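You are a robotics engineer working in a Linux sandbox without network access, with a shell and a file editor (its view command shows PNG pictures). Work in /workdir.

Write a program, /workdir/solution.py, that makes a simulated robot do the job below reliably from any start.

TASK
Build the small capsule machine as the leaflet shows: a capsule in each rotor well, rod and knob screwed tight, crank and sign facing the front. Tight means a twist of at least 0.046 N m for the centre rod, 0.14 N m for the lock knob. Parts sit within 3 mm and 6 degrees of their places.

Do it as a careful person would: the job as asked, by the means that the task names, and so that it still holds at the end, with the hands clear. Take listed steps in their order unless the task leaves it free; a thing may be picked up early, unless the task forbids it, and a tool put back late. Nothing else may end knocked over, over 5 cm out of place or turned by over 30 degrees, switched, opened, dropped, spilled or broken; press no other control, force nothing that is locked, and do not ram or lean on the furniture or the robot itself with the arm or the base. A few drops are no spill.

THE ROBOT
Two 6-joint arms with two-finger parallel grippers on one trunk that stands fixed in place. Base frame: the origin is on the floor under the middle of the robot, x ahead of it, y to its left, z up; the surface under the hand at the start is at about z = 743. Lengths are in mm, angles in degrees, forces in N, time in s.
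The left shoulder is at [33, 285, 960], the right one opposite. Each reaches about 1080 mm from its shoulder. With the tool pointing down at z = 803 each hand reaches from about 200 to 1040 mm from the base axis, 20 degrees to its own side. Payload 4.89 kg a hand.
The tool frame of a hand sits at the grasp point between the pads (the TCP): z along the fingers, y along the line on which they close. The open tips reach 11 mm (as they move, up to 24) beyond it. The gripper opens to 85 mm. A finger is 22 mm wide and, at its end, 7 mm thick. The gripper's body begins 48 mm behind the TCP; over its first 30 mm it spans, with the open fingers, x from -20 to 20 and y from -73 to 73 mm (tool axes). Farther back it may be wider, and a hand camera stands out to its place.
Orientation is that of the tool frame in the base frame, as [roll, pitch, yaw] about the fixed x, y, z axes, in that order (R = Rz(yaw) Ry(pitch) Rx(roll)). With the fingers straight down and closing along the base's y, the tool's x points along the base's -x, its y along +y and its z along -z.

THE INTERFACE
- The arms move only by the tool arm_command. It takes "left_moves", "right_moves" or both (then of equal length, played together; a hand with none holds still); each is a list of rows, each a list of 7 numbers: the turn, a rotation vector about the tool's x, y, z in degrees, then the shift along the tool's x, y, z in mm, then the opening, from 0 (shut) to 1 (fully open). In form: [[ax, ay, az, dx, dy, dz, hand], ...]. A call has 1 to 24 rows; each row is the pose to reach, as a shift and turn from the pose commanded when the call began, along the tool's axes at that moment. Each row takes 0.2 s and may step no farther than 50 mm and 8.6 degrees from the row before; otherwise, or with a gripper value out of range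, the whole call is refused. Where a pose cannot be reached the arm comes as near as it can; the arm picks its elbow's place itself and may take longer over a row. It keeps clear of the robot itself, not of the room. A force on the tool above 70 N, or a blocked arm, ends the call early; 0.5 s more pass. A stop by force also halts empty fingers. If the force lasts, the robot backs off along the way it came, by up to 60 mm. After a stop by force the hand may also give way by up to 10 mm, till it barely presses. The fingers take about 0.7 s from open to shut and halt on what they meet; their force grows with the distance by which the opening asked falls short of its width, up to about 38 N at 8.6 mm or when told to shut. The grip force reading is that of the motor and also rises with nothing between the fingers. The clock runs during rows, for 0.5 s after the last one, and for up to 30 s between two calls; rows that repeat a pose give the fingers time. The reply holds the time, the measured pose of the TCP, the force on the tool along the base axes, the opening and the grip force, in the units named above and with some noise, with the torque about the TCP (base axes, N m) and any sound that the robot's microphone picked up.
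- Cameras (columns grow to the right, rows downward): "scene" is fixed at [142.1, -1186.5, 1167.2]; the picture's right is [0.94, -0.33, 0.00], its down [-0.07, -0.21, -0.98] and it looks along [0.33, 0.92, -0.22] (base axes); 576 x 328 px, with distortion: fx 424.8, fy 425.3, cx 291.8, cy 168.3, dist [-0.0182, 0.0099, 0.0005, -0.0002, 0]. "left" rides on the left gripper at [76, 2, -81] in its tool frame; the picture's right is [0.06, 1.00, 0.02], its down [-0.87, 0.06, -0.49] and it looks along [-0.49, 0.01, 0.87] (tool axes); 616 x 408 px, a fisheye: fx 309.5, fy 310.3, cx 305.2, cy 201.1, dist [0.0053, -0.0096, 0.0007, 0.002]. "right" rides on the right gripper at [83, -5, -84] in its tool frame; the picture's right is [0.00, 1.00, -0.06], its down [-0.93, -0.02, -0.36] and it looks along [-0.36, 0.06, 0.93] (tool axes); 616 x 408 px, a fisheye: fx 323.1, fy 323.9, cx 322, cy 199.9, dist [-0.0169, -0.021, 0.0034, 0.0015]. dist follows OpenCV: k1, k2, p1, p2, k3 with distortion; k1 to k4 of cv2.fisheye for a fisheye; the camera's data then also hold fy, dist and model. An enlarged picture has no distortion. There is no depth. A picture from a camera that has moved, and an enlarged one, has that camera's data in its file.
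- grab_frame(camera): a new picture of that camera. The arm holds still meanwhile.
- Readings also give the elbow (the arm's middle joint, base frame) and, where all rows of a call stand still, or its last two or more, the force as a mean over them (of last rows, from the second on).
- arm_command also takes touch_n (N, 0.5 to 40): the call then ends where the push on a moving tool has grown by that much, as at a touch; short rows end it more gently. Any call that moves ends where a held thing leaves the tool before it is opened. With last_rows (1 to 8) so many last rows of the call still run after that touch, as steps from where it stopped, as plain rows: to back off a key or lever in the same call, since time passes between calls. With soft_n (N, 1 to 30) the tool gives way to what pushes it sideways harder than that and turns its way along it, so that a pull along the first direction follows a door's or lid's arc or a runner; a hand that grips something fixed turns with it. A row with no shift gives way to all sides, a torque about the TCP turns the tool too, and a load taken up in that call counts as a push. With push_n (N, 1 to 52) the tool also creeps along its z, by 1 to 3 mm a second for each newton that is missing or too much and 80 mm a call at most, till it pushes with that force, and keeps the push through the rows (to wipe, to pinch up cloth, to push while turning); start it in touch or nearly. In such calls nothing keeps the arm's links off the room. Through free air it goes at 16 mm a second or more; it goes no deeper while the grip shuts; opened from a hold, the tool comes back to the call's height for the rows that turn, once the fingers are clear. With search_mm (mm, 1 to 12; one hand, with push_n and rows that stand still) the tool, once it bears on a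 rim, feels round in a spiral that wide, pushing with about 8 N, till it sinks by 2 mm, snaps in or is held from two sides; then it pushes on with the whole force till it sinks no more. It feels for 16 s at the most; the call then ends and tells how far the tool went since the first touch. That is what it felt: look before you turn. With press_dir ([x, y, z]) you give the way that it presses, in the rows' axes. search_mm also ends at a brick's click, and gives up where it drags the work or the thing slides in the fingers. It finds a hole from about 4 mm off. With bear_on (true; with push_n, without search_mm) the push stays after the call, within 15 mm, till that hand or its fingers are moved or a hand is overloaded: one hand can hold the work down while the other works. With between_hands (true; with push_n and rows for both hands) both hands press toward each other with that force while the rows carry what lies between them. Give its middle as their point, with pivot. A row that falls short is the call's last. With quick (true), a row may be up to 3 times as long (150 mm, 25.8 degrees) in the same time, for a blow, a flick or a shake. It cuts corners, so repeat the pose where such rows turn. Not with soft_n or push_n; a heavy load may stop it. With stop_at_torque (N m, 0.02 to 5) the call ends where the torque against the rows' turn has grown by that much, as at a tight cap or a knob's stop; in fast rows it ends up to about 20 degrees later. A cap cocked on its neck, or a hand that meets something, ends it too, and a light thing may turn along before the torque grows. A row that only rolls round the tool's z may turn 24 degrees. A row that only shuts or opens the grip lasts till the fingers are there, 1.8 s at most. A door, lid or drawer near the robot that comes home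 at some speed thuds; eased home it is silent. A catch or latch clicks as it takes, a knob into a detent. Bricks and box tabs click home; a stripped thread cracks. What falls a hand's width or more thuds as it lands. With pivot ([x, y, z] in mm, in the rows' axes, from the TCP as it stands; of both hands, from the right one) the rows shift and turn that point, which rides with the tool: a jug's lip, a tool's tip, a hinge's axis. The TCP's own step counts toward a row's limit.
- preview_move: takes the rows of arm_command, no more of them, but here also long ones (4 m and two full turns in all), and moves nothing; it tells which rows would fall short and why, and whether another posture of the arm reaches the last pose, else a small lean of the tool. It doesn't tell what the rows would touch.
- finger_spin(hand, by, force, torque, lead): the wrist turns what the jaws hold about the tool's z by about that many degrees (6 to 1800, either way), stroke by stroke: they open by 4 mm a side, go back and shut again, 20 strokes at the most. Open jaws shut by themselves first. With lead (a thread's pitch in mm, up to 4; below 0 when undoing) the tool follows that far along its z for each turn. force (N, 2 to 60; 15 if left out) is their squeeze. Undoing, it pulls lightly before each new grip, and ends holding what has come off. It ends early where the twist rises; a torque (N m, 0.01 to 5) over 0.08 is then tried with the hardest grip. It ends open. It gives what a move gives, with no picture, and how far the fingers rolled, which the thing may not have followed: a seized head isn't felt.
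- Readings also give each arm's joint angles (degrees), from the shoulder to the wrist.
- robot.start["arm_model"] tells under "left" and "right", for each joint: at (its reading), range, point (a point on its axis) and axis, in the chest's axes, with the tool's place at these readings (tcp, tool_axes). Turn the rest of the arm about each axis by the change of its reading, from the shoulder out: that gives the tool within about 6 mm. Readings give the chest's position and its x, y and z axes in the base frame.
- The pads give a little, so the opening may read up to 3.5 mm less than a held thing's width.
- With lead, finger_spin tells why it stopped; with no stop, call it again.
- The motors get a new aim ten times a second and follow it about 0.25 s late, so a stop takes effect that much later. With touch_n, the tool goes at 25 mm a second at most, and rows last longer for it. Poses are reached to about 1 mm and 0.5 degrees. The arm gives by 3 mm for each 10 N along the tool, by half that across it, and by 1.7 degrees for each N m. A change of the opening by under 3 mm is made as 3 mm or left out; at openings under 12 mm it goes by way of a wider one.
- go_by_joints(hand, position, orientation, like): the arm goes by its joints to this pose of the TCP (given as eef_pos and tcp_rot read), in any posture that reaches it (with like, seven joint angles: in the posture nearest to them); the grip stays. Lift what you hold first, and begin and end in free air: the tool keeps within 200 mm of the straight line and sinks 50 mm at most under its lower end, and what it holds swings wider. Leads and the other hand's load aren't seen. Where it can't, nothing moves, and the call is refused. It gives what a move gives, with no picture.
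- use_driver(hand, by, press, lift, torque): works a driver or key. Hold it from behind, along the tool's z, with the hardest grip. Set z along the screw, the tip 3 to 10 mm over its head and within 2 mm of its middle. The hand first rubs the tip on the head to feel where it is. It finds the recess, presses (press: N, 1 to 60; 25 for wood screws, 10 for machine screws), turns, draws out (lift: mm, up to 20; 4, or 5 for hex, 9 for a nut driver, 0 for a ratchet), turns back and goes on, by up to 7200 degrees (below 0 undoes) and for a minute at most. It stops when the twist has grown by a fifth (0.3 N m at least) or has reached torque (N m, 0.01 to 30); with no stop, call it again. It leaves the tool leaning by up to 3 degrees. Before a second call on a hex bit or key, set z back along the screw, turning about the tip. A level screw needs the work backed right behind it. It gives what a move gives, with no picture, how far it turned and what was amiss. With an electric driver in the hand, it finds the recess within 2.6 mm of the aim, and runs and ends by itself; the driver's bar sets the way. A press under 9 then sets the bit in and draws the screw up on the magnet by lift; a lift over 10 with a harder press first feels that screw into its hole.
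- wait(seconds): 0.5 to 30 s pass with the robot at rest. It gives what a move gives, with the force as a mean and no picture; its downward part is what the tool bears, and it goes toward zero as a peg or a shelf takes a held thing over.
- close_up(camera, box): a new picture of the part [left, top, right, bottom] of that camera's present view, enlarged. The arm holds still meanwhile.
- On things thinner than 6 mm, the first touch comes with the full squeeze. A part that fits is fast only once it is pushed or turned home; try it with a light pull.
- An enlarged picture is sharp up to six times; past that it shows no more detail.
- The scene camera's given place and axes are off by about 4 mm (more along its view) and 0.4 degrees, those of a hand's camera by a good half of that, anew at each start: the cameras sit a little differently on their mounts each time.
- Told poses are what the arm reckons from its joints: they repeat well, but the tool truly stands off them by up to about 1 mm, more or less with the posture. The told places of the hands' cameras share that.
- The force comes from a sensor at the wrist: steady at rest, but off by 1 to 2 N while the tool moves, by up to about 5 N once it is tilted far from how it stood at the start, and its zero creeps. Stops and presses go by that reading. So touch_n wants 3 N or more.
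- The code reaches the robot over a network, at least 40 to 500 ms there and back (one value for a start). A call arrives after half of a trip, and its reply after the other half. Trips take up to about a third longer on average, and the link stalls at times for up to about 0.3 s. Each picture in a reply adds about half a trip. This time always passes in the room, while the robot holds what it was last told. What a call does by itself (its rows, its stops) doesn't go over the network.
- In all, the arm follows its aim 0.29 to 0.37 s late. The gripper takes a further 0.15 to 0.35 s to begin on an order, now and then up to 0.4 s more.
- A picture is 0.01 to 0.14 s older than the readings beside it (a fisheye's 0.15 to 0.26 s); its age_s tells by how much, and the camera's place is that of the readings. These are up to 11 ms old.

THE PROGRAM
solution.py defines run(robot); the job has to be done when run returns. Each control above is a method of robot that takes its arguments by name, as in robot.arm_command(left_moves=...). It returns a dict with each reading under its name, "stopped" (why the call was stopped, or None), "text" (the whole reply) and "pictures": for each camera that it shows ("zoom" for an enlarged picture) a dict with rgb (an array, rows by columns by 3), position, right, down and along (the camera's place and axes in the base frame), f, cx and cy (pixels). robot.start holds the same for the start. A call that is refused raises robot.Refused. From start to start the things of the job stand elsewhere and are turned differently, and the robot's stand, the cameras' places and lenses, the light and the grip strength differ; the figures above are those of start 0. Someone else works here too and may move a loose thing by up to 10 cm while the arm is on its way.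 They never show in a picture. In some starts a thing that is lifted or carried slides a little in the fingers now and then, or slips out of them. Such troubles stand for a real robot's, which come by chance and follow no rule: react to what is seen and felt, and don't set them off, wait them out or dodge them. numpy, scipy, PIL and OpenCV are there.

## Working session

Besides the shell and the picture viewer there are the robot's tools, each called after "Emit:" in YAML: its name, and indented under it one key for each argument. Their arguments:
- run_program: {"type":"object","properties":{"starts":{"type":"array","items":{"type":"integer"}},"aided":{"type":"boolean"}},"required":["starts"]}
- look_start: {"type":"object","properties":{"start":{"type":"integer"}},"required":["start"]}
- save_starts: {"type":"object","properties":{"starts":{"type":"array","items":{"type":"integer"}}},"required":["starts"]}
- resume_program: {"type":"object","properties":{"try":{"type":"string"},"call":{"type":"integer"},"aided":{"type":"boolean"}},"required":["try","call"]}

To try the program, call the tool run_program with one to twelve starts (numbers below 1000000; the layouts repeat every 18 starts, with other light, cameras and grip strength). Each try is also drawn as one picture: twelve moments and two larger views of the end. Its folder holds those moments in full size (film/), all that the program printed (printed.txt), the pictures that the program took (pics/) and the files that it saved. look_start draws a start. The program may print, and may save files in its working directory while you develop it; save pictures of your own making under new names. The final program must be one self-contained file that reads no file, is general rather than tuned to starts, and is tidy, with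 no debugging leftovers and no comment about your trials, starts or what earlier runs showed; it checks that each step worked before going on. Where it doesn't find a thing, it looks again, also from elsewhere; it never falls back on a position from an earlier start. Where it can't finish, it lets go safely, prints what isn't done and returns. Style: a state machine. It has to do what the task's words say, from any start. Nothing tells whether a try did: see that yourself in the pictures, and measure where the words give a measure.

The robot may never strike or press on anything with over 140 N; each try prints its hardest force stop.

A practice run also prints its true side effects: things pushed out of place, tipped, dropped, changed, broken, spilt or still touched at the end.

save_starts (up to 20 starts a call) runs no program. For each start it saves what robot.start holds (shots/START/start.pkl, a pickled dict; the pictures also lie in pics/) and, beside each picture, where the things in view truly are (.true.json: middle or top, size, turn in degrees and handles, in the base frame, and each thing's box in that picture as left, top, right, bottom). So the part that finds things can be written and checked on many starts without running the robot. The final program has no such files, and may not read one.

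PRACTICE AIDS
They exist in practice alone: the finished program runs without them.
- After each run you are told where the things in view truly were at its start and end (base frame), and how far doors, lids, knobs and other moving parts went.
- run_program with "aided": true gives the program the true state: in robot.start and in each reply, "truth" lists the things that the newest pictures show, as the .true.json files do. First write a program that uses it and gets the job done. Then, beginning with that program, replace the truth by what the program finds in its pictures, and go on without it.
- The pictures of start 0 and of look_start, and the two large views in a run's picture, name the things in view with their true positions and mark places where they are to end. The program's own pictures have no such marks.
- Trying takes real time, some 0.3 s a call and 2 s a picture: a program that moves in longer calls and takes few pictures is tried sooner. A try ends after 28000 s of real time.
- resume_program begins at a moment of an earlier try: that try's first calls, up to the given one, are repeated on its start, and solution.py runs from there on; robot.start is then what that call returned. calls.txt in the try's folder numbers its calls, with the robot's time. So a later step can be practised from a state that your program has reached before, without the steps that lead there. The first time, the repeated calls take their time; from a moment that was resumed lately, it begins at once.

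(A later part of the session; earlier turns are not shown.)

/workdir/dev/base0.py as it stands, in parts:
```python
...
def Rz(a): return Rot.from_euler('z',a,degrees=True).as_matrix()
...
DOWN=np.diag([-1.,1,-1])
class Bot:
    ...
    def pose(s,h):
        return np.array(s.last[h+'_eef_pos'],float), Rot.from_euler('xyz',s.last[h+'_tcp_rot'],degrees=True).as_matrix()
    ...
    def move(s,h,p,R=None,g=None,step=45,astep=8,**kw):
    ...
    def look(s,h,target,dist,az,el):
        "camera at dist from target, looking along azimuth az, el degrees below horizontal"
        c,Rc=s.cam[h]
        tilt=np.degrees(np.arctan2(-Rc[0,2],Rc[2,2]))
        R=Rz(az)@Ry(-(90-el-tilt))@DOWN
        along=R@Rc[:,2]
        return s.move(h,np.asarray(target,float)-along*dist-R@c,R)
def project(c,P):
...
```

View /workdir/pics/m.png

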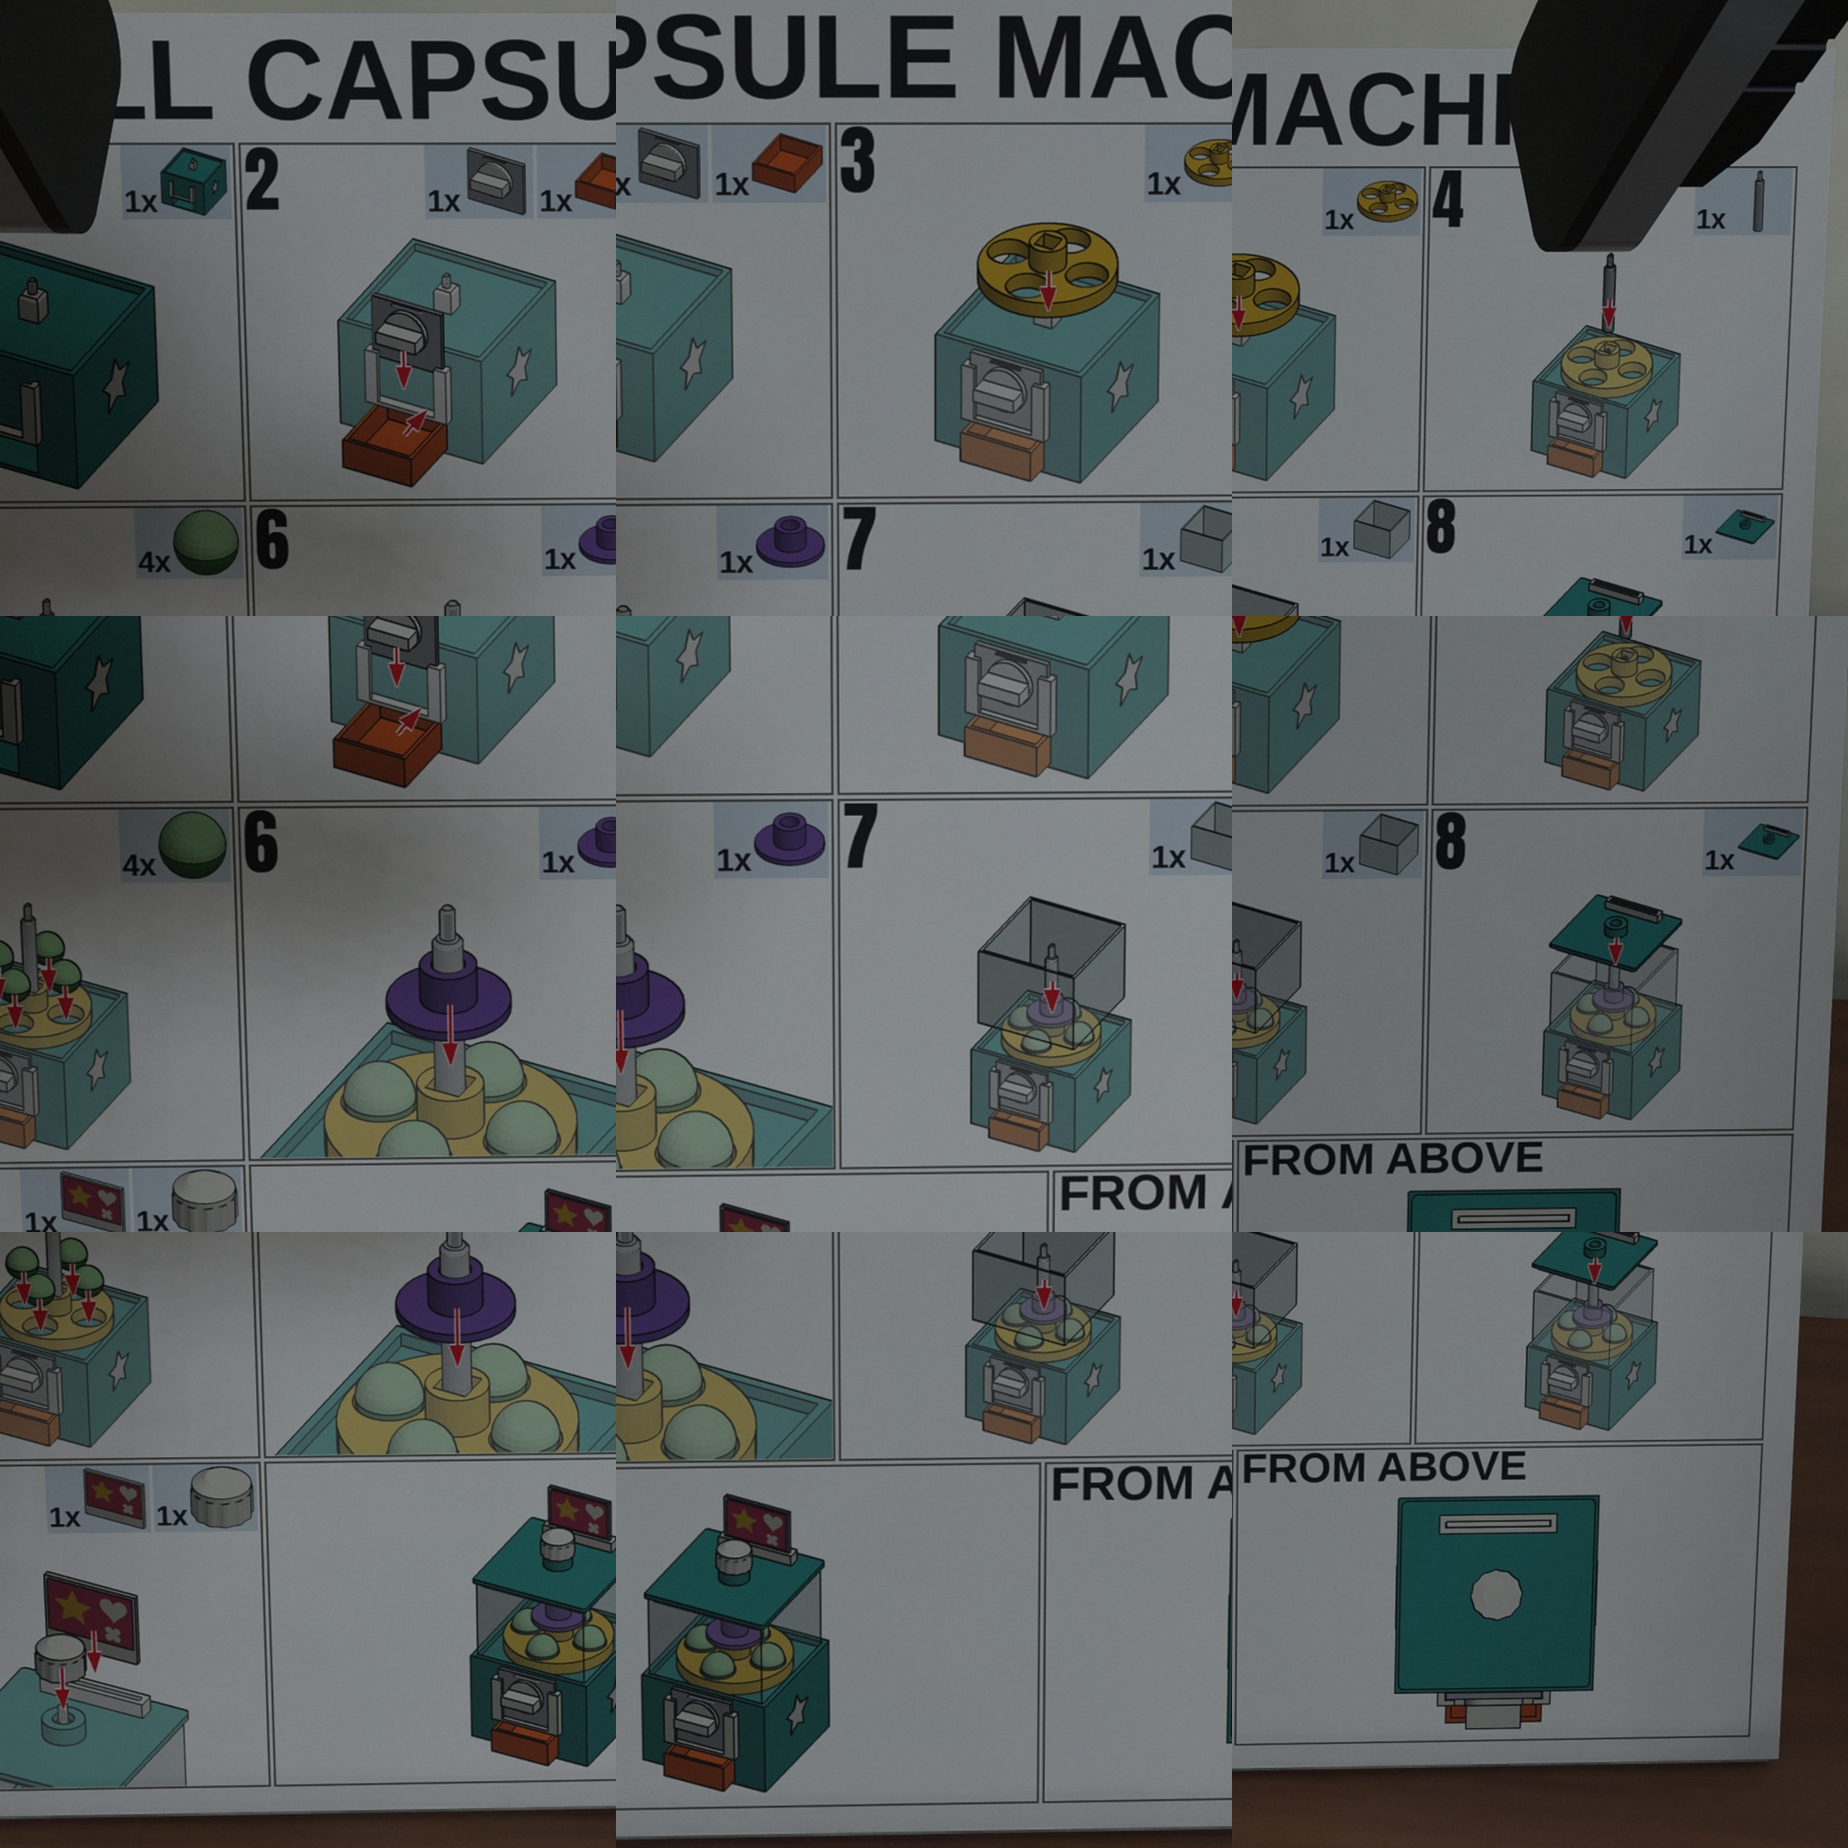

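View /workdir/pics/m2.png

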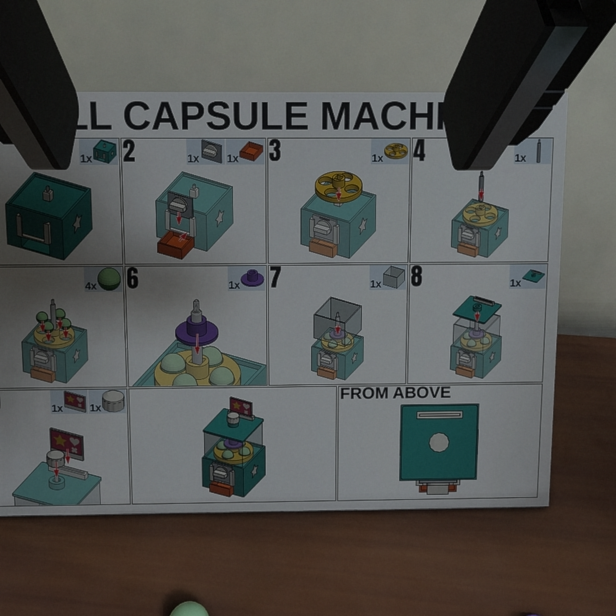

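```bash
cd /workdir && cat dev/base0.py > solution.py; cat >> solution.py <<'E'
def run(robot):
    b=Bot(robot)
    T={t['name']:t for t in robot.start['truth']}
    out={}
    def shot(h,name,tag,dist,az,el,rad,dz=0):
        c=np.array(T[name]['centre'])+[0,0,dz]
        r=b.look(h,c,dist,az,el)
        if r['stopped']: print(tag,r['stopped'])
        p,R=b.pose(h); cc,Rc=b.cam[h]
        cam=dict(robot.start['pictures'][h]); A=R@Rc
        cam.update(position=p+R@cc,right=A[:,0],down=A[:,1],along=A[:,2])
        u,v=project(cam,c)[0]; w=rad/dist*cam['f']
        robot.wait(seconds=0.5)
        z=robot.close_up(camera=h,box=[int(u-w),int(v-w),int(u+w),int(v+w)])
        out[tag]=z['pictures']['zoom']; print(tag,z['text'])
    # start 1: housing front is at yaw-90
    L='left';Rr='right'
    b.move(Rr,[500,-450,1080],DOWN)
    shot(L,'machine housing','h_top',230,0,90,85,50)
    shot(L,'machine housing','h_top2',200,-49,60,45,45)
    shot(L,'machine housing','h_side',230,-49,50,90,10)
    shot(L,'machine housing','h_f45',240,-94,50,90,0)
    shot(L,'machine housing','h_front',240,-139,45,85,0)
    shot(L,'machine housing','h_front2',260,-139,70,85,0)
    b.move(L,[550,250,1000],Rz(-60)@DOWN)
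    shot(L,'capsule rotor','r_top',200,0,90,55)
    shot(L,'capsule rotor','r_side',200,0,40,55)
    b.move(L,[500,250,950],DOWN)
    shot(L,'centre rod','rod_side',220,0,40,55)
    shot(L,'mini capsule','caps',260,0,70,100)
    shot(L,'lock knob','k_side',180,0,40,30)
    b.move(L,[600,250,950],DOWN)
    shot(L,'rotor guard','g_side',220,0,60,35)
    shot(L,'rotor guard','g_top',220,-90,90,35)
    b.move(L,[500,450,1080],DOWN)
    shot(Rr,'prize scoop','s_top',200,0,90,50)
    shot(Rr,'prize scoop','s_side',200,0,40,50)
    b.move(Rr,[550,-250,950],DOWN)
    shot(Rr,'header sign','sg_side',220,11,40,60)
    shot(Rr,'header sign','sg_top',220,11,90,90)
    shot(Rr,'coin plate','p_top',200,0,90,45)
    shot(Rr,'coin plate','p_a',200,51,40,45)
    shot(Rr,'coin plate','p_b',200,141,30,45)
    b.move(Rr,[750,-250,950],DOWN)
    shot(Rr,'coin plate','p_c',200,-39,30,45)
    shot(Rr,'coin plate','p_d',200,-90,35,45)
    shot(Rr,'coin plate','p_e',200,-129,35,45)
    shot(Rr,'header sign','sg_front',220,-150,40,60)
    b.move(Rr,[750,-250,950],DOWN)
    shot(Rr,'hopper cover','c_top',220,0,90,80)
    shot(Rr,'hopper cover','c_side',220,60,35,75)
    b.move(Rr,[750,-150,980],DOWN)
    shot(Rr,'capsule hopper','hp_top',280,0,90,85)
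    shot(Rr,'capsule hopper','hp_side',280,70,45,85)
    pickle.dump(out,open('views1.pkl','wb'))
E
```

```text
(no output)
```

Emit:
run_program:
  starts: [1]
  aided: true

```text
start 1: the program ran to its end; ended at 163 s after 93 calls; force stops 0; side effects: none; picture: runs/004_start1/film.png
truly, at the start (base frame, mm): machine housing middle [560.0, 70.0, 795.0], turned 131.0 degrees; prize scoop middle [467.0, -95.0, 751.0], turned -166.0 degrees; coin plate middle [760.0, -242.0, 748.0], turned 141.0 degrees; capsule rotor middle [415.0, 230.0, 754.0], turned -99.0 degrees; mini capsule middle [647.0, 405.0, 753.0], turned 62.0 degrees; mini capsule middle [578.0, 321.0, 761.0], turned 93.0 degrees; mini capsule middle [579.0, 284.0, 761.0], turned -137.0 degrees; mini capsule middle [579.0, 246.0, 761.0], turned 174.0 degrees; rotor guard middle [706.0, 184.0, 749.0], turned 43.0 degrees; capsule hopper middle [781.0, 3.0, 781.0], turned -176.0 degrees; hopper cover middle [837.0, -128.0, 750.0], turned 105.0 degrees; header sign middle [597.0, -250.0, 768.0], turned 101.0 degrees; centre rod middle [580.0, 209.0, 789.0], turned 73.0 degrees; lock knob middle [507.0, 458.0, 750.0], turned -77.0 degrees; slotted holder middle [589.0, -209.0, 747.0], turned -79.0 degrees; leaflet middle [840.0, 416.0, 880.0], turned -71.0 degrees
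truly, at the end (base frame, mm): machine housing middle [560.0, 70.0, 795.0], turned 131.0 degrees; prize scoop middle [467.0, -95.0, 751.0], turned -166.0 degrees; coin plate middle [760.0, -242.0, 748.0], turned 141.0 degrees; capsule rotor middle [415.0, 230.0, 754.0], turned -99.0 degrees; mini capsule middle [647.0, 405.0, 753.0], turned 62.0 degrees; mini capsule middle [578.0, 321.0, 761.0], turned 93.0 degrees; mini capsule middle [579.0, 284.0, 761.0], turned -137.0 degrees; mini capsule middle [579.0, 246.0, 761.0], turned 174.0 degrees; rotor guard middle [706.0, 184.0, 749.0], turned 43.0 degrees; capsule hopper middle [781.0, 3.0, 781.0], turned -176.0 degrees; hopper cover middle [837.0, -128.0, 750.0], turned 105.0 degrees; header sign middle [597.0, -250.0, 768.0], turned 101.0 degrees; centre rod middle [580.0, 209.0, 789.0], turned 73.0 degrees; lock knob middle [507.0, 458.0, 750.0], turned -77.0 degrees; slotted holder middle [589.0, -209.0, 747.0], turned -79.0 degrees; capsule holder middle [578.0, 290.0, 747.0], turned -89.0 degrees
h_top 2.51 times; it has an f, cx and cy of its own
h_top2 4.38 times; it has an f, cx and cy of its own
h_side 2.34 times; it has an f, cx and cy of its own
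h_f45 2.46 times; it has an f, cx and cy of its own
h_front 2.64 times; it has an f, cx and cy of its own
h_front2 2.90 times; it has an f, cx and cy of its own
r_top 3.52 times; it has an f, cx and cy of its own
r_side 3.52 times; it has an f, cx and cy of its own
rod_side 3.91 times; it has an f, cx and cy of its own
caps 2.38 times; it has an f, cx and cy of its own
k_side 5.99 times; it has an f, cx and cy of its own
g_side 6.26 times; it has an f, cx and cy of its own
g_top 6.30 times; it has an f, cx and cy of its own
s_top 4.15 times; it has an f, cx and cy of its own
s_side 4.17 times; it has an f, cx and cy of its own
sg_side 3.76 times; it has an f, cx and cy of its own
sg_top 2.35 times; it has an f, cx and cy of its own
p_top 4.66 times; it has an f, cx and cy of its own
p_a 4.66 times; it has an f, cx and cy of its own
p_b 4.63 times; it has an f, cx and cy of its own
p_c 4.66 times; it has an f, cx and cy of its own
p_d 4.66 times; it has an f, cx and cy of its own
p_e 4.63 times; it has an f, cx and cy of its own
sg_front 3.79 times; it has an f, cx and cy of its own
c_top 2.60 times; it has an f, cx and cy of its own
c_side 2.93 times; it has an f, cx and cy of its own
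hp_top 3.18 times; it has an f, cx and cy of its own
hp_side 3.36 times; it has an f, cx and cy of its own
```

```bash
cd /workdir && ls runs/004_start1; cat > dev/mont.py <<'E'
import cv2, numpy as np
def mont(ims,cols,fn='/workdir/pics/m.png',size=None,labels=None,rot=False,gam=None):
    out=[]
    for i,im in enumerate(ims):
        im=np.ascontiguousarray(im[::-1,::-1] if rot else im).copy()
        if im.ndim==2: im=np.dstack([im]*3)
        if gam: im=(255*(im/255.)**gam).astype(np.uint8)
        if size: im=cv2.resize(im,size if isinstance(size,tuple) else (size,size),interpolation=cv2.INTER_AREA)
        if labels: cv2.putText(im,str(labels[i]),(4,16),0,0.55,(255,255,0),1,cv2.LINE_AA)
        out.append(im)
    h=max(i.shape[0] for i in out); w=max(i.shape[1] for i in out)
    M=np.zeros((h*((len(out)+cols-1)//cols),w*cols,3),np.uint8)
    for i,im in enumerate(out): M[h*(i//cols):h*(i//cols)+im.shape[0],w*(i%cols):w*(i%cols)+im.shape[1]]=im
    cv2.imwrite(fn,M[...,::-1])
E
cd dev; python3 -c "
import pickle
from mont import *
v=pickle.load(open('../runs/004_start1/views1.pkl','rb'))
k=list(v)
mont([v[x]['rgb'] for x in k[:6]],3,labels=k[:6],rot=True,gam=.8)
mont([v[x]['rgb'] for x in k[6:17]+k[23:24]],4,'../pics/m2.png',size=460,labels=k[6:17]+k[23:24],rot=True,gam=.8)
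mont([v[x]['rgb'] for x in k[17:23]+k[24:]],4,'../pics/m3.png',size=460,labels=k[17:23]+k[24:],rot=True,gam=.8)
"
```

```text
calls.txt
film
film.png
pics
printed.txt
solution.py
views1.pkl
```

View /workdir/pics/m.png

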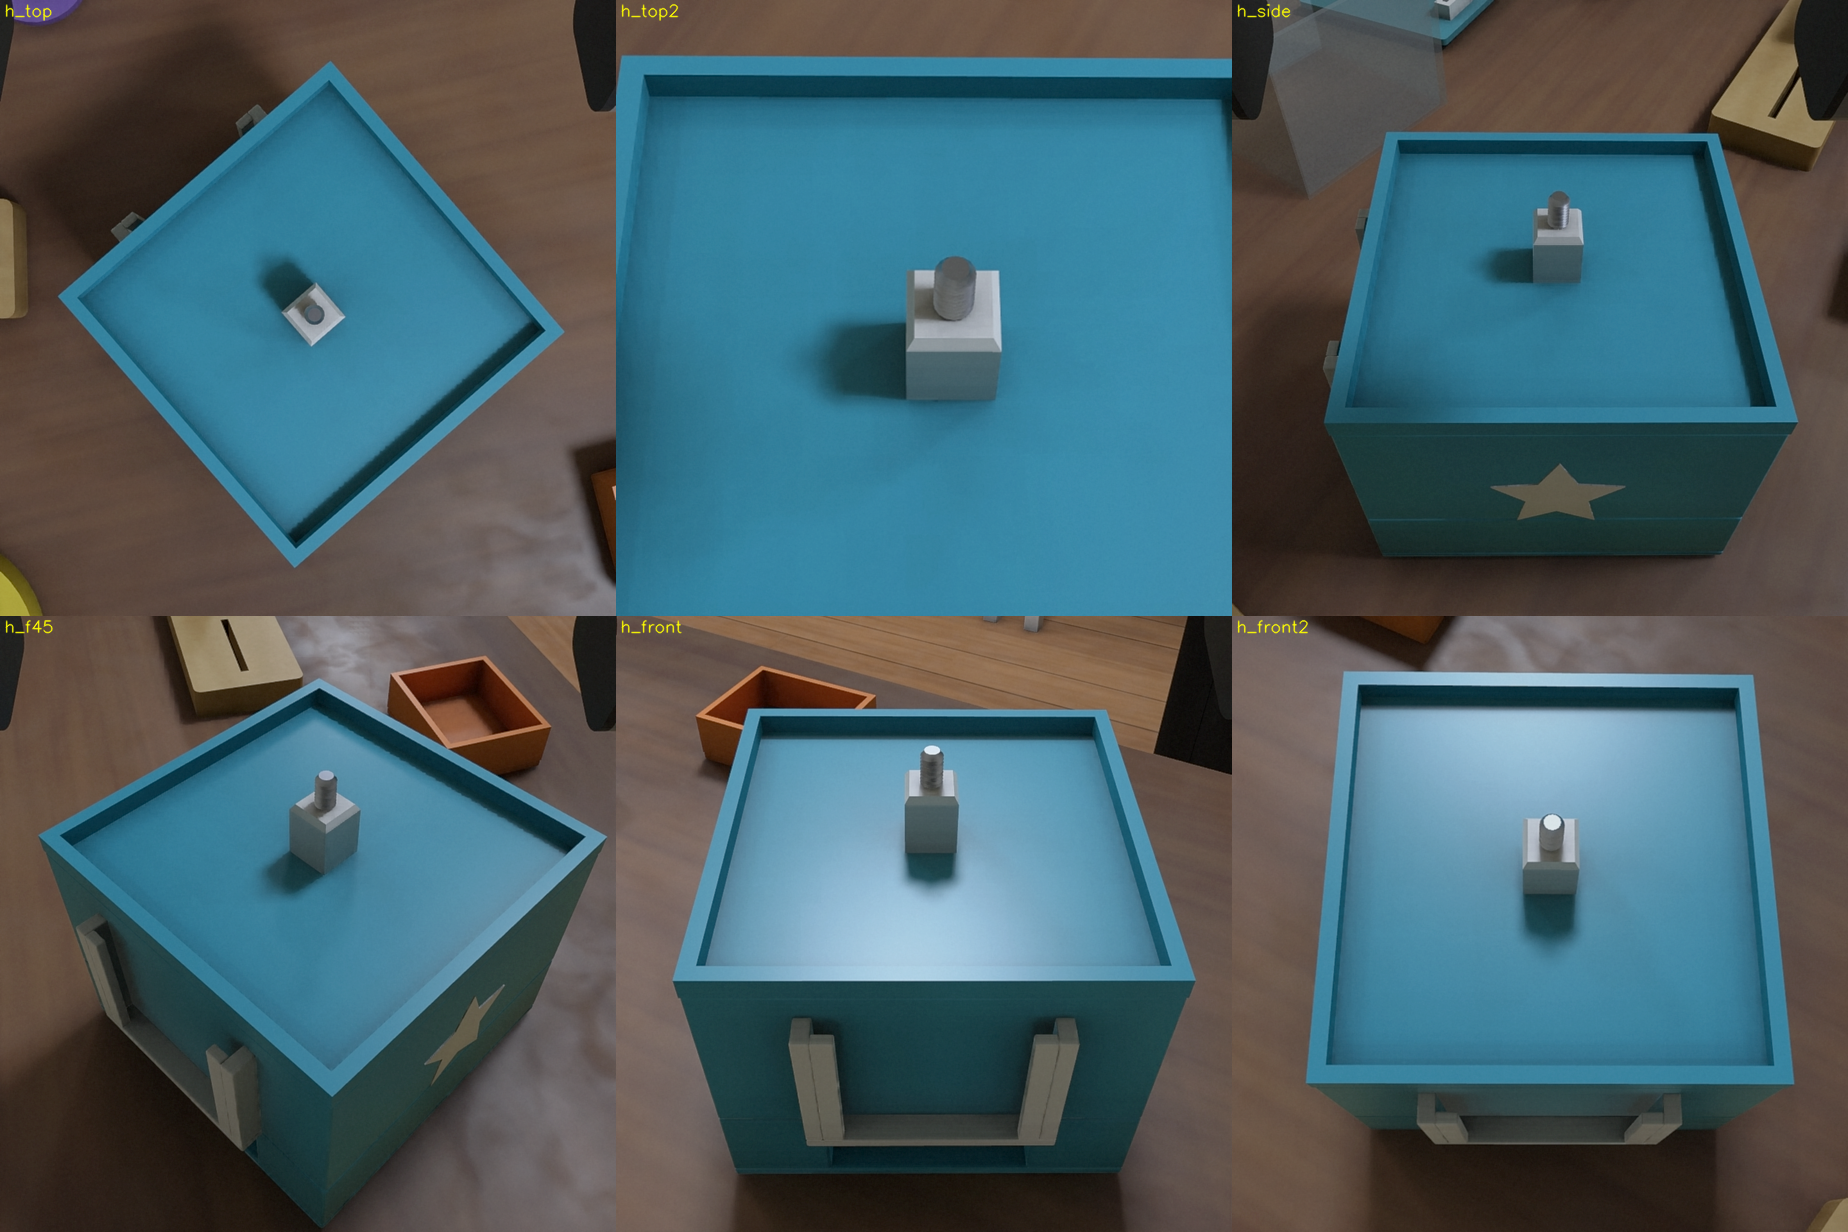

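View /workdir/pics/m2.png

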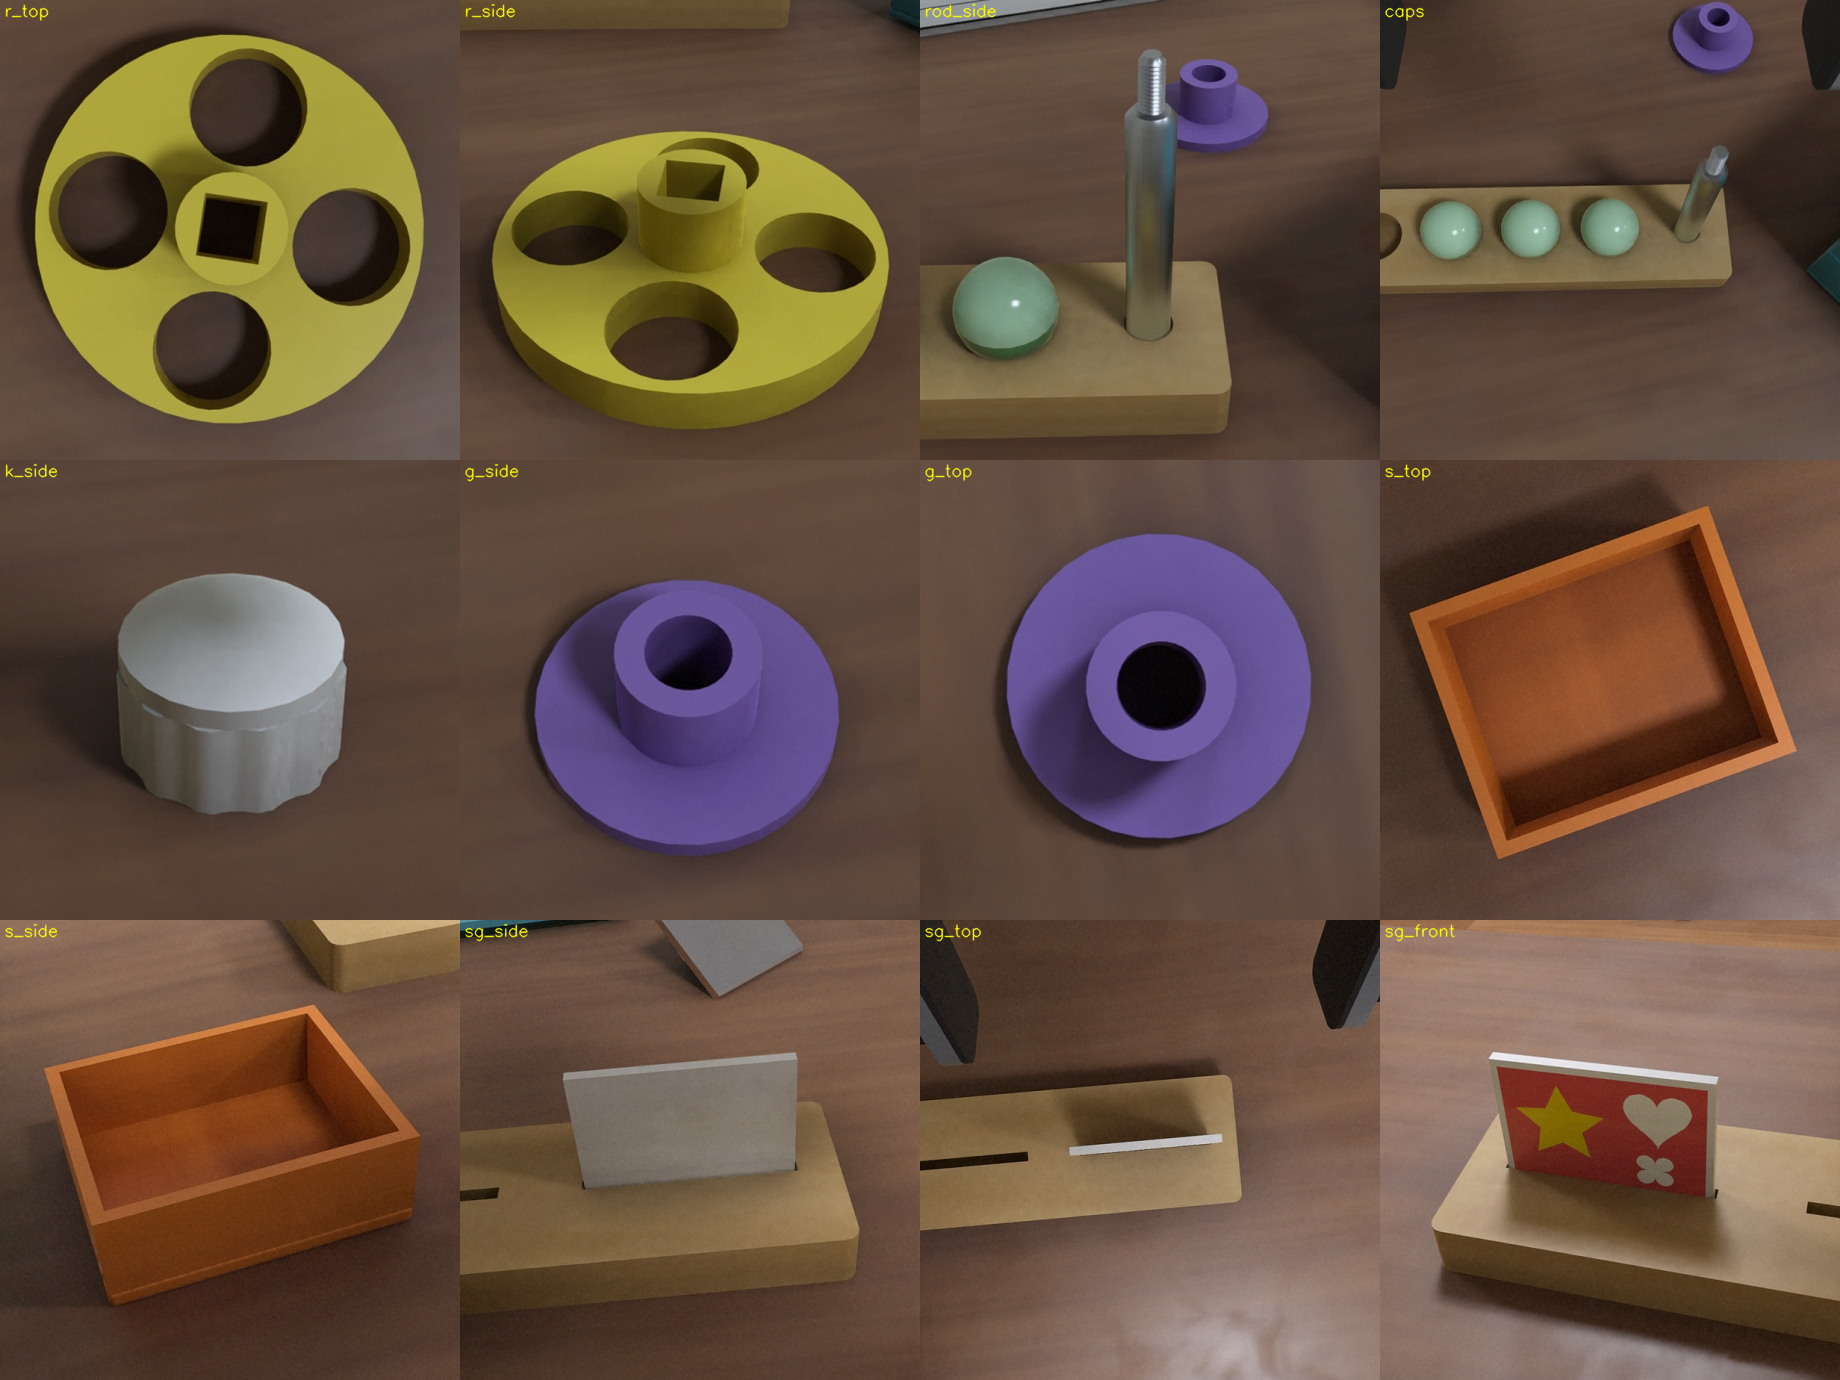

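View /workdir/pics/m3.png

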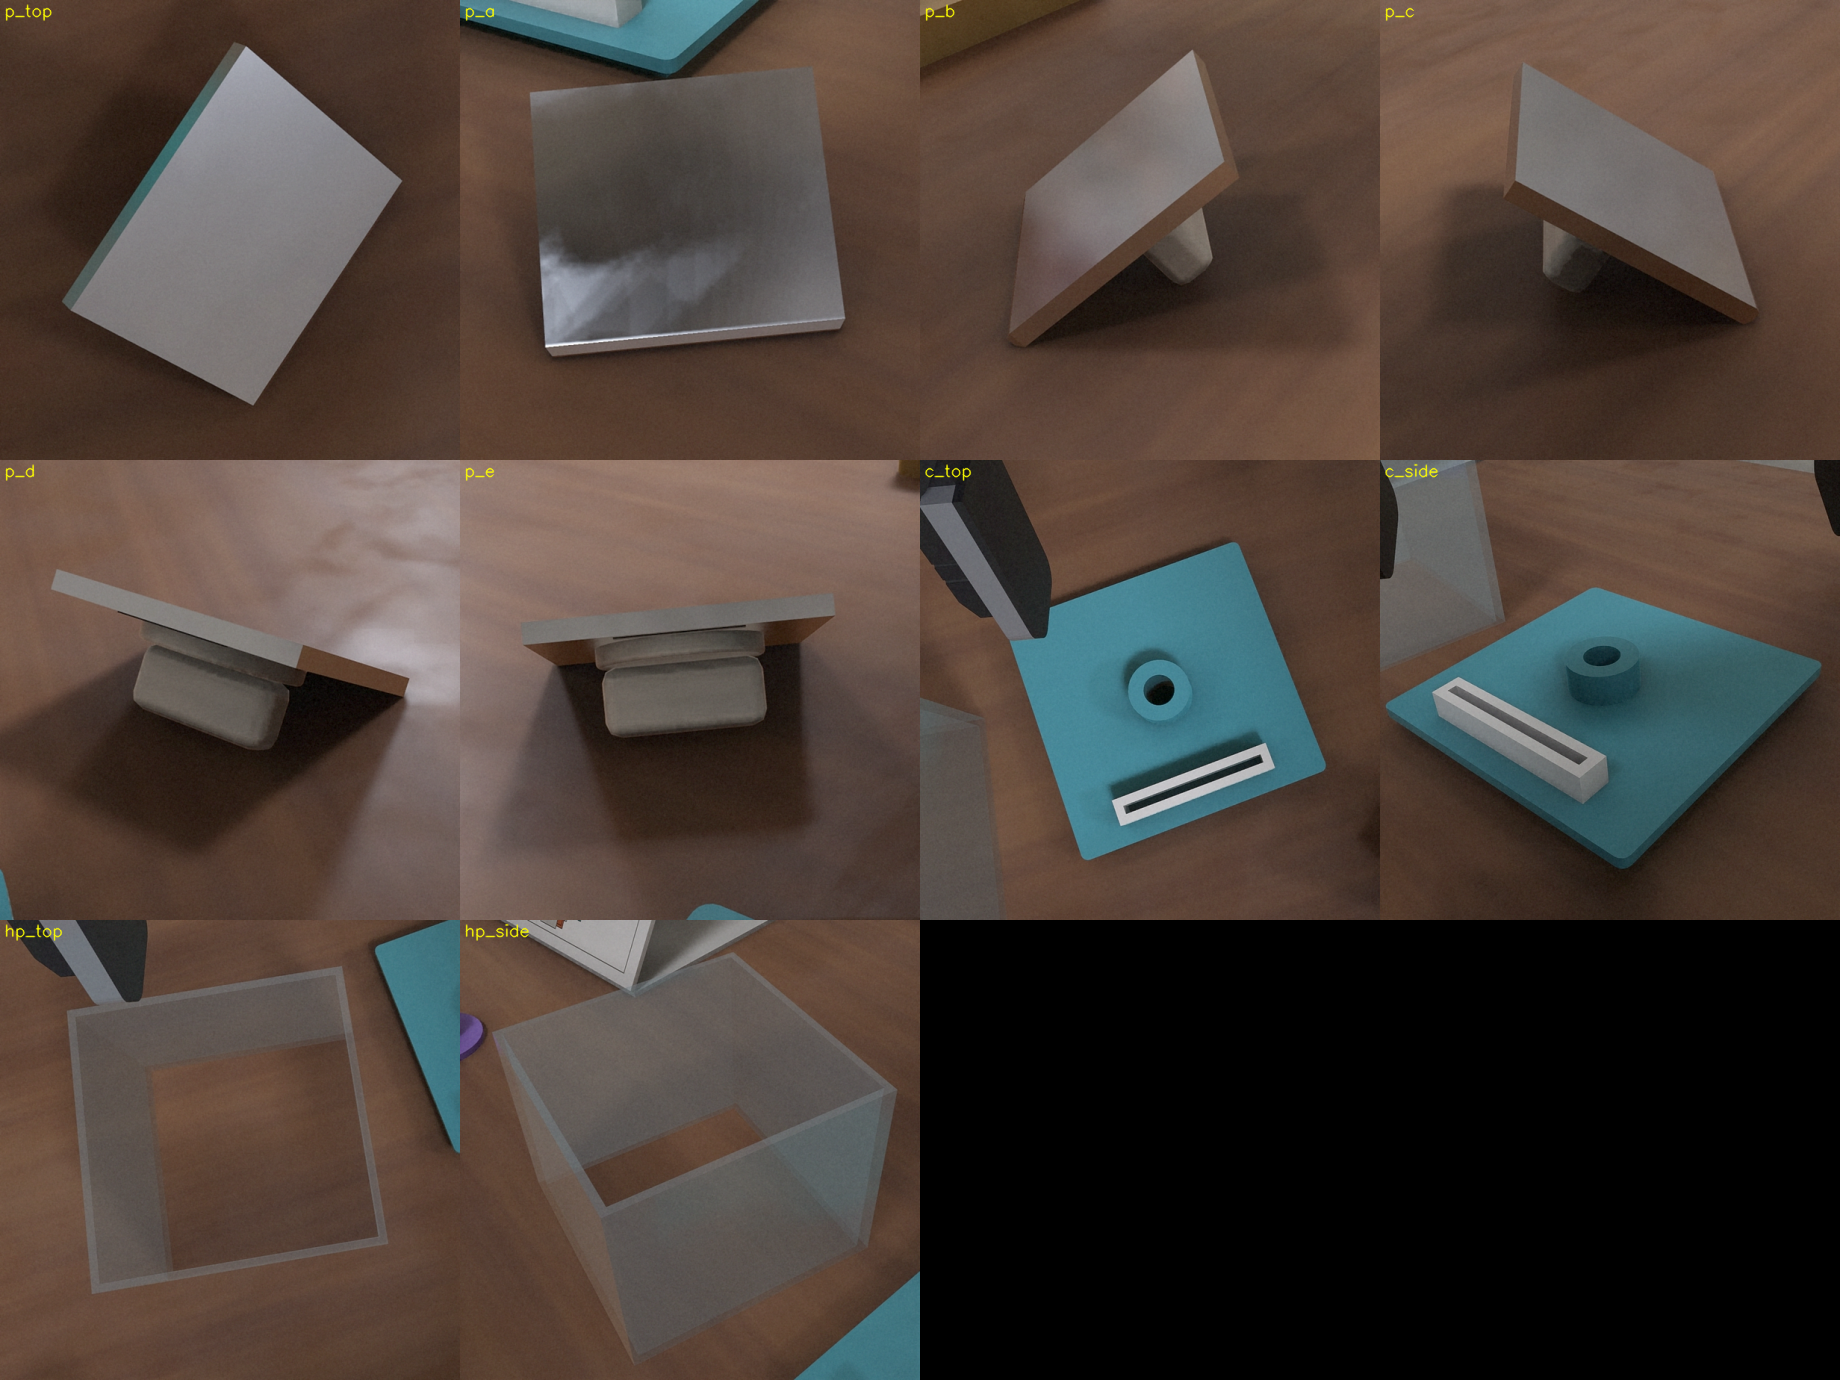

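Emit:
save_starts:
  starts: [18,19,20,21,22,23,24,25,26,27,28,29,30,31,32,33,34,35,180000,900001]

```text
shots/18: start.pkl, pics/000_scene.true.json, pics/000_right.true.json, pics/000_left.true.json
shots/19: start.pkl, pics/000_scene.true.json, pics/000_right.true.json, pics/000_left.true.json
shots/20: start.pkl, pics/000_scene.true.json, pics/000_right.true.json, pics/000_left.true.json
shots/21: start.pkl, pics/000_scene.true.json, pics/000_right.true.json, pics/000_left.true.json
shots/22: start.pkl, pics/000_scene.true.json, pics/000_right.true.json, pics/000_left.true.json
shots/23: start.pkl, pics/000_scene.true.json, pics/000_right.true.json, pics/000_left.true.json
shots/24: start.pkl, pics/000_scene.true.json, pics/000_right.true.json, pics/000_left.true.json
shots/25: start.pkl, pics/000_scene.true.json, pics/000_right.true.json, pics/000_left.true.json
shots/26: start.pkl, pics/000_scene.true.json, pics/000_right.true.json, pics/000_left.true.json
shots/27: start.pkl, pics/000_scene.true.json, pics/000_right.true.json, pics/000_left.true.json
shots/28: start.pkl, pics/000_scene.true.json, pics/000_right.true.json, pics/000_left.true.json
shots/29: start.pkl, pics/000_scene.true.json, pics/000_right.true.json, pics/000_left.true.json
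shots/30: start.pkl, pics/000_scene.true.json, pics/000_right.true.json, pics/000_left.true.json
shots/31: start.pkl, pics/000_scene.true.json, pics/000_right.true.json, pics/000_left.true.json
shots/32: start.pkl, pics/000_scene.true.json, pics/000_right.true.json, pics/000_left.true.json
shots/33: start.pkl, pics/000_scene.true.json, pics/000_right.true.json, pics/000_left.true.json
shots/34: start.pkl, pics/000_scene.true.json, pics/000_right.true.json, pics/000_left.true.json
shots/35: start.pkl, pics/000_scene.true.json, pics/000_right.true.json, pics/000_left.true.json
shots/180000: start.pkl, pics/000_scene.true.json, pics/000_right.true.json, pics/000_left.true.json
shots/900001: start.pkl, pics/000_scene.true.json, pics/000_right.true.json, pics/000_left.true.json
```

```bash
cd /workdir && cat > dev/tab.py <<'E'
import json,pickle,sys
def truth(s):
    th={}
    for c in ['scene','left','right']:
        d=json.load(open(f'/workdir/shots/{s}/pics/000_{c}.true.json'))
        for k,v in d.items():
            if isinstance(v,list):
                for x in v: th[(x['name'],tuple(x['centre']))]=x
    return [x for k,x in sorted(th.items())]
def short(x): return x['name'].split()[-1][:5] if 'holder' not in x['name'] else x['name'][:4]+'H'
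if __name__=='__main__':
  for s in map(int,sys.argv[1:]):
    th=truth(s)
    print(s,'; '.join(f"{short(x)} {int(x['centre'][0])},{int(x['centre'][1])} y{int(x['yaw'])}"+(f" t{x['tilt']}" if x['tilt'] else '') for x in th if x['name']!='mini capsule'))
E
rm tab.py; cd dev; python3 tab.py 18 180000 19 900001 20; python3 -c "
from tab import *
import os
for s in sorted(map(int,os.listdir('../shots'))):
    th=truth(s); H=[x for x in th if x['name']=='machine housing'][0]
    print(s,H['size'][0],H['foot_top_z'][0],[(short(x),x['tilt']) for x in th if x['tilt']],'loose',sum(x['name']=='mini capsule' and x['foot_top_z'][0]<H['foot_top_z'][0]+3 for x in th), [int(x['size'][0]) for x in th if x['name']!='mini capsule'])
for x in truth(1): print(x['name'],x['size'],x['foot_top_z'])
"
```

```text
18 capsH 700,160 y-91; hoppe 740,-195 y-71; rotor 488,135 y47; rod 700,85 y-56; plate 577,-168 y-23 t53; sign 431,-256 y61; cover 634,-345 y165; knob 514,243 y104; housi 626,-63 y-172; scoop 486,15 y-174; guard 489,325 y116; slotH 450,-222 y-119
180000 capsH 701,160 y-91; hoppe 740,-195 y-71; rotor 488,135 y47; rod 700,84 y-56; plate 577,-167 y-23 t53; sign 431,-257 y61; cover 633,-345 y165; leafl 909,204 y-91; knob 515,243 y104; housi 626,-64 y-172; scoop 486,14 y-174; guard 490,325 y116
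19 capsH 578,290 y-89; hoppe 781,3 y-176; rotor 415,230 y-99; rod 580,209 y73; plate 765,-235 y141 t53; sign 597,-250 y101; cover 837,-128 y105; knob 507,458 y-77; housi 560,70 y131; scoop 467,-95 y-166; guard 706,184 y43; slotH 589,-209 y-79
900001 capsH 578,290 y-89; hoppe 781,3 y-176; rotor 415,230 y-99; rod 580,209 y73; plate 762,-239 y141 t53; sign 597,-250 y101; cover 837,-128 y105; knob 507,458 y-77; housi 560,70 y131; scoop 467,-95 y-166; guard 706,184 y43; slotH 589,-209 y-79
20 capsH 817,168 y-113; hoppe 636,-218 y147; rotor 543,107 y-34; rod 786,97 y-158; plate 534,-23 y39 t53; sign 401,-297 y82; cover 488,-438 y29; knob 652,343 y131; housi 699,-69 y119; scoop 529,369 y-126; guard 439,-125 y125; slotH 406,-258 y-98
0 107.0 743.0 [('plate', 53)] loose 0 [189, 98, 91, 11, 52, 55, 103, 28, 107, 52, 44, 157]
1 114.0 739.0 [('plate', 53)] loose 1 [104, 97, 12, 55, 59, 110, 447, 29, 114, 55, 47, 167]
2 110.0 733.0 [('plate', 53)] loose 1 [194, 100, 93, 11, 53, 57, 106, 28, 110, 53, 45, 161]
3 112.0 733.0 [('plate', 53)] loose 0 [197, 102, 94, 12, 54, 58, 108, 435, 29, 112, 54, 46]
4 108.0 746.0 [('plate', 53)] loose 0 [192, 99, 92, 11, 52, 56, 105, 28, 108, 52, 45, 159]
5 114.0 742.0 [('plate', 53)] loose 0 [201, 104, 96, 12, 55, 59, 110, 29, 114, 55, 47, 167]
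6 108.0 737.0 [('plate', 53)] loose 0 [191, 99, 91, 11, 52, 56, 104, 396, 28, 108, 52, 45]
7 107.0 738.0 [('plate', 53)] loose 0 [190, 98, 91, 11, 52, 56, 104, 28, 107, 52, 44, 157]
8 114.0 739.0 [('plate', 53)] loose 0 [201, 104, 96, 12, 55, 59, 110, 404, 29, 114, 55, 47]
9 109.0 734.0 [('plate', 53)] loose 0 [193, 100, 92, 11, 53, 56, 105, 28, 109, 53, 45, 160]
10 110.0 749.0 [('plate', 53)] loose 1 [195, 101, 93, 11, 53, 57, 106, 29, 110, 53, 46, 162]
11 109.0 747.0 [('plate', 53)] loose 1 [192, 99, 92, 11, 53, 56, 105, 28, 109, 53, 45, 159]
12 114.0 736.0 [('plate', 53)] loose 1 [202, 104, 96, 12, 55, 59, 110, 440, 29, 114, 55, 47]
13 111.0 739.0 [('plate', 53)] loose 0 [197, 102, 94, 12, 54, 58, 107, 29, 111, 54, 46, 163]
14 115.0 733.0 [('plate', 53)] loose 0 [204, 106, 98, 12, 56, 60, 111, 418, 30, 115, 56, 48]
15 110.0 743.0 [('plate', 53)] loose 0 [194, 100, 93, 11, 53, 57, 106, 28, 110, 53, 45, 161]
16 110.0 746.0 [('plate', 53)] loose 0 [195, 101, 93, 11, 53, 57, 107, 419, 29, 110, 53, 46]
17 108.0 749.0 [('plate', 53)] loose 0 [191, 99, 92, 11, 52, 56, 105, 416, 28, 108, 52, 45]
18 107.0 743.0 [('plate', 53)] loose 0 [189, 98, 91, 11, 52, 55, 103, 28, 107, 52, 44, 157]
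19 114.0 739.0 [('plate', 53)] loose 1 [202, 104, 97, 12, 55, 59, 110, 29, 114, 55, 47, 167]
20 110.0 733.0 [('plate', 53)] loose 1 [194, 100, 93, 11, 53, 57, 106, 28, 110, 53, 45, 161]
21 112.0 733.0 [('plate', 53)] loose 0 [197, 102, 94, 12, 54, 58, 108, 435, 29, 112, 54, 46]
22 108.0 746.0 [('plate', 53)] loose 0 [192, 99, 92, 11, 52, 56, 105, 28, 108, 52, 45, 159]
23 114.0 742.0 [('plate', 53)] loose 0 [201, 104, 96, 12, 55, 59, 110, 29, 114, 55, 47, 167]
24 108.0 737.0 [('plate', 53)] loose 0 [191, 99, 91, 11, 52, 56, 104, 28, 108, 52, 45, 158]
25 107.0 738.0 [('plate', 53)] loose 0 [190, 98, 91, 11, 52, 56, 104, 28, 107, 52, 44, 157]
26 114.0 739.0 [('plate', 53)] loose 0 [201, 104, 96, 12, 55, 59, 110, 404, 29, 114, 55, 47]
27 109.0 734.0 [('plate', 53)] loose 0 [193, 100, 92, 11, 53, 56, 105, 28, 109, 53, 45, 160]
28 110.0 749.0 [('plate', 53)] loose 1 [195, 101, 93, 11, 53, 57, 106, 29, 110, 53, 46, 162]
29 109.0 747.0 [('plate', 53)] loose 1 [192, 99, 92, 11, 53, 56, 105, 28, 109, 53, 45, 159]
30 114.0 736.0 [('plate', 53)] loose 1 [104, 96, 12, 55, 59, 110, 440, 29, 114, 55, 47, 167]
31 111.0 739.0 [('plate', 53)] loose 0 [197, 102, 94, 12, 54, 58, 107, 29, 111, 54, 46, 163]
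32 115.0 733.0 [('plate', 53)] loose 0 [204, 106, 98, 12, 56, 60, 111, 30, 115, 56, 48, 169]
33 110.0 743.0 [('plate', 53)] loose 0 [194, 100, 93, 11, 53, 57, 106, 28, 110, 53, 45, 161]
34 110.0 746.0 [('plate', 53)] loose 0 [195, 101, 93, 11, 53, 57, 107, 29, 110, 53, 46, 162]
35 108.0 749.0 [('plate', 53)] loose 0 [191, 99, 92, 11, 52, 56, 105, 416, 28, 108, 52, 45]
180000 107.0 743.0 [('plate', 53)] loose 0 [189, 98, 91, 11, 52, 55, 103, 443, 28, 107, 52, 44]
900001 114.0 739.0 [('plate', 53)] loose 1 [202, 104, 97, 12, 55, 59, 110, 29, 114, 55, 47, 167]
capsule hopper [104.0, 104.0, 84.0] [739.0, 823.0]
capsule rotor [97.0, 97.0, 29.0] [739.0, 769.0]
centre rod [12.0, 12.0, 92.0] [743.0, 836.0]
coin plate [55.0, 22.0, 51.0] [724.0, 772.0]
header sign [59.0, 3.0, 49.0] [743.0, 792.0]
hopper cover [110.0, 110.0, 22.0] [739.0, 761.0]
leaflet [447.0, 205.0, 283.0] [739.0, 1022.0]
lock knob [29.0, 29.0, 21.0] [739.0, 760.0]
machine housing [114.0, 122.0, 111.0] [739.0, 850.0]
mini capsule [28.0, 28.0, 28.0] [747.0, 775.0]
mini capsule [28.0, 28.0, 28.0] [747.0, 775.0]
mini capsule [28.0, 28.0, 28.0] [747.0, 775.0]
mini capsule [28.0, 28.0, 28.0] [739.0, 767.0]
prize scoop [55.0, 67.0, 24.0] [739.0, 763.0]
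rotor guard [47.0, 45.0, 20.0] [739.0, 759.0]
slotted holder [167.0, 59.0, 16.0] [739.0, 755.0]
```

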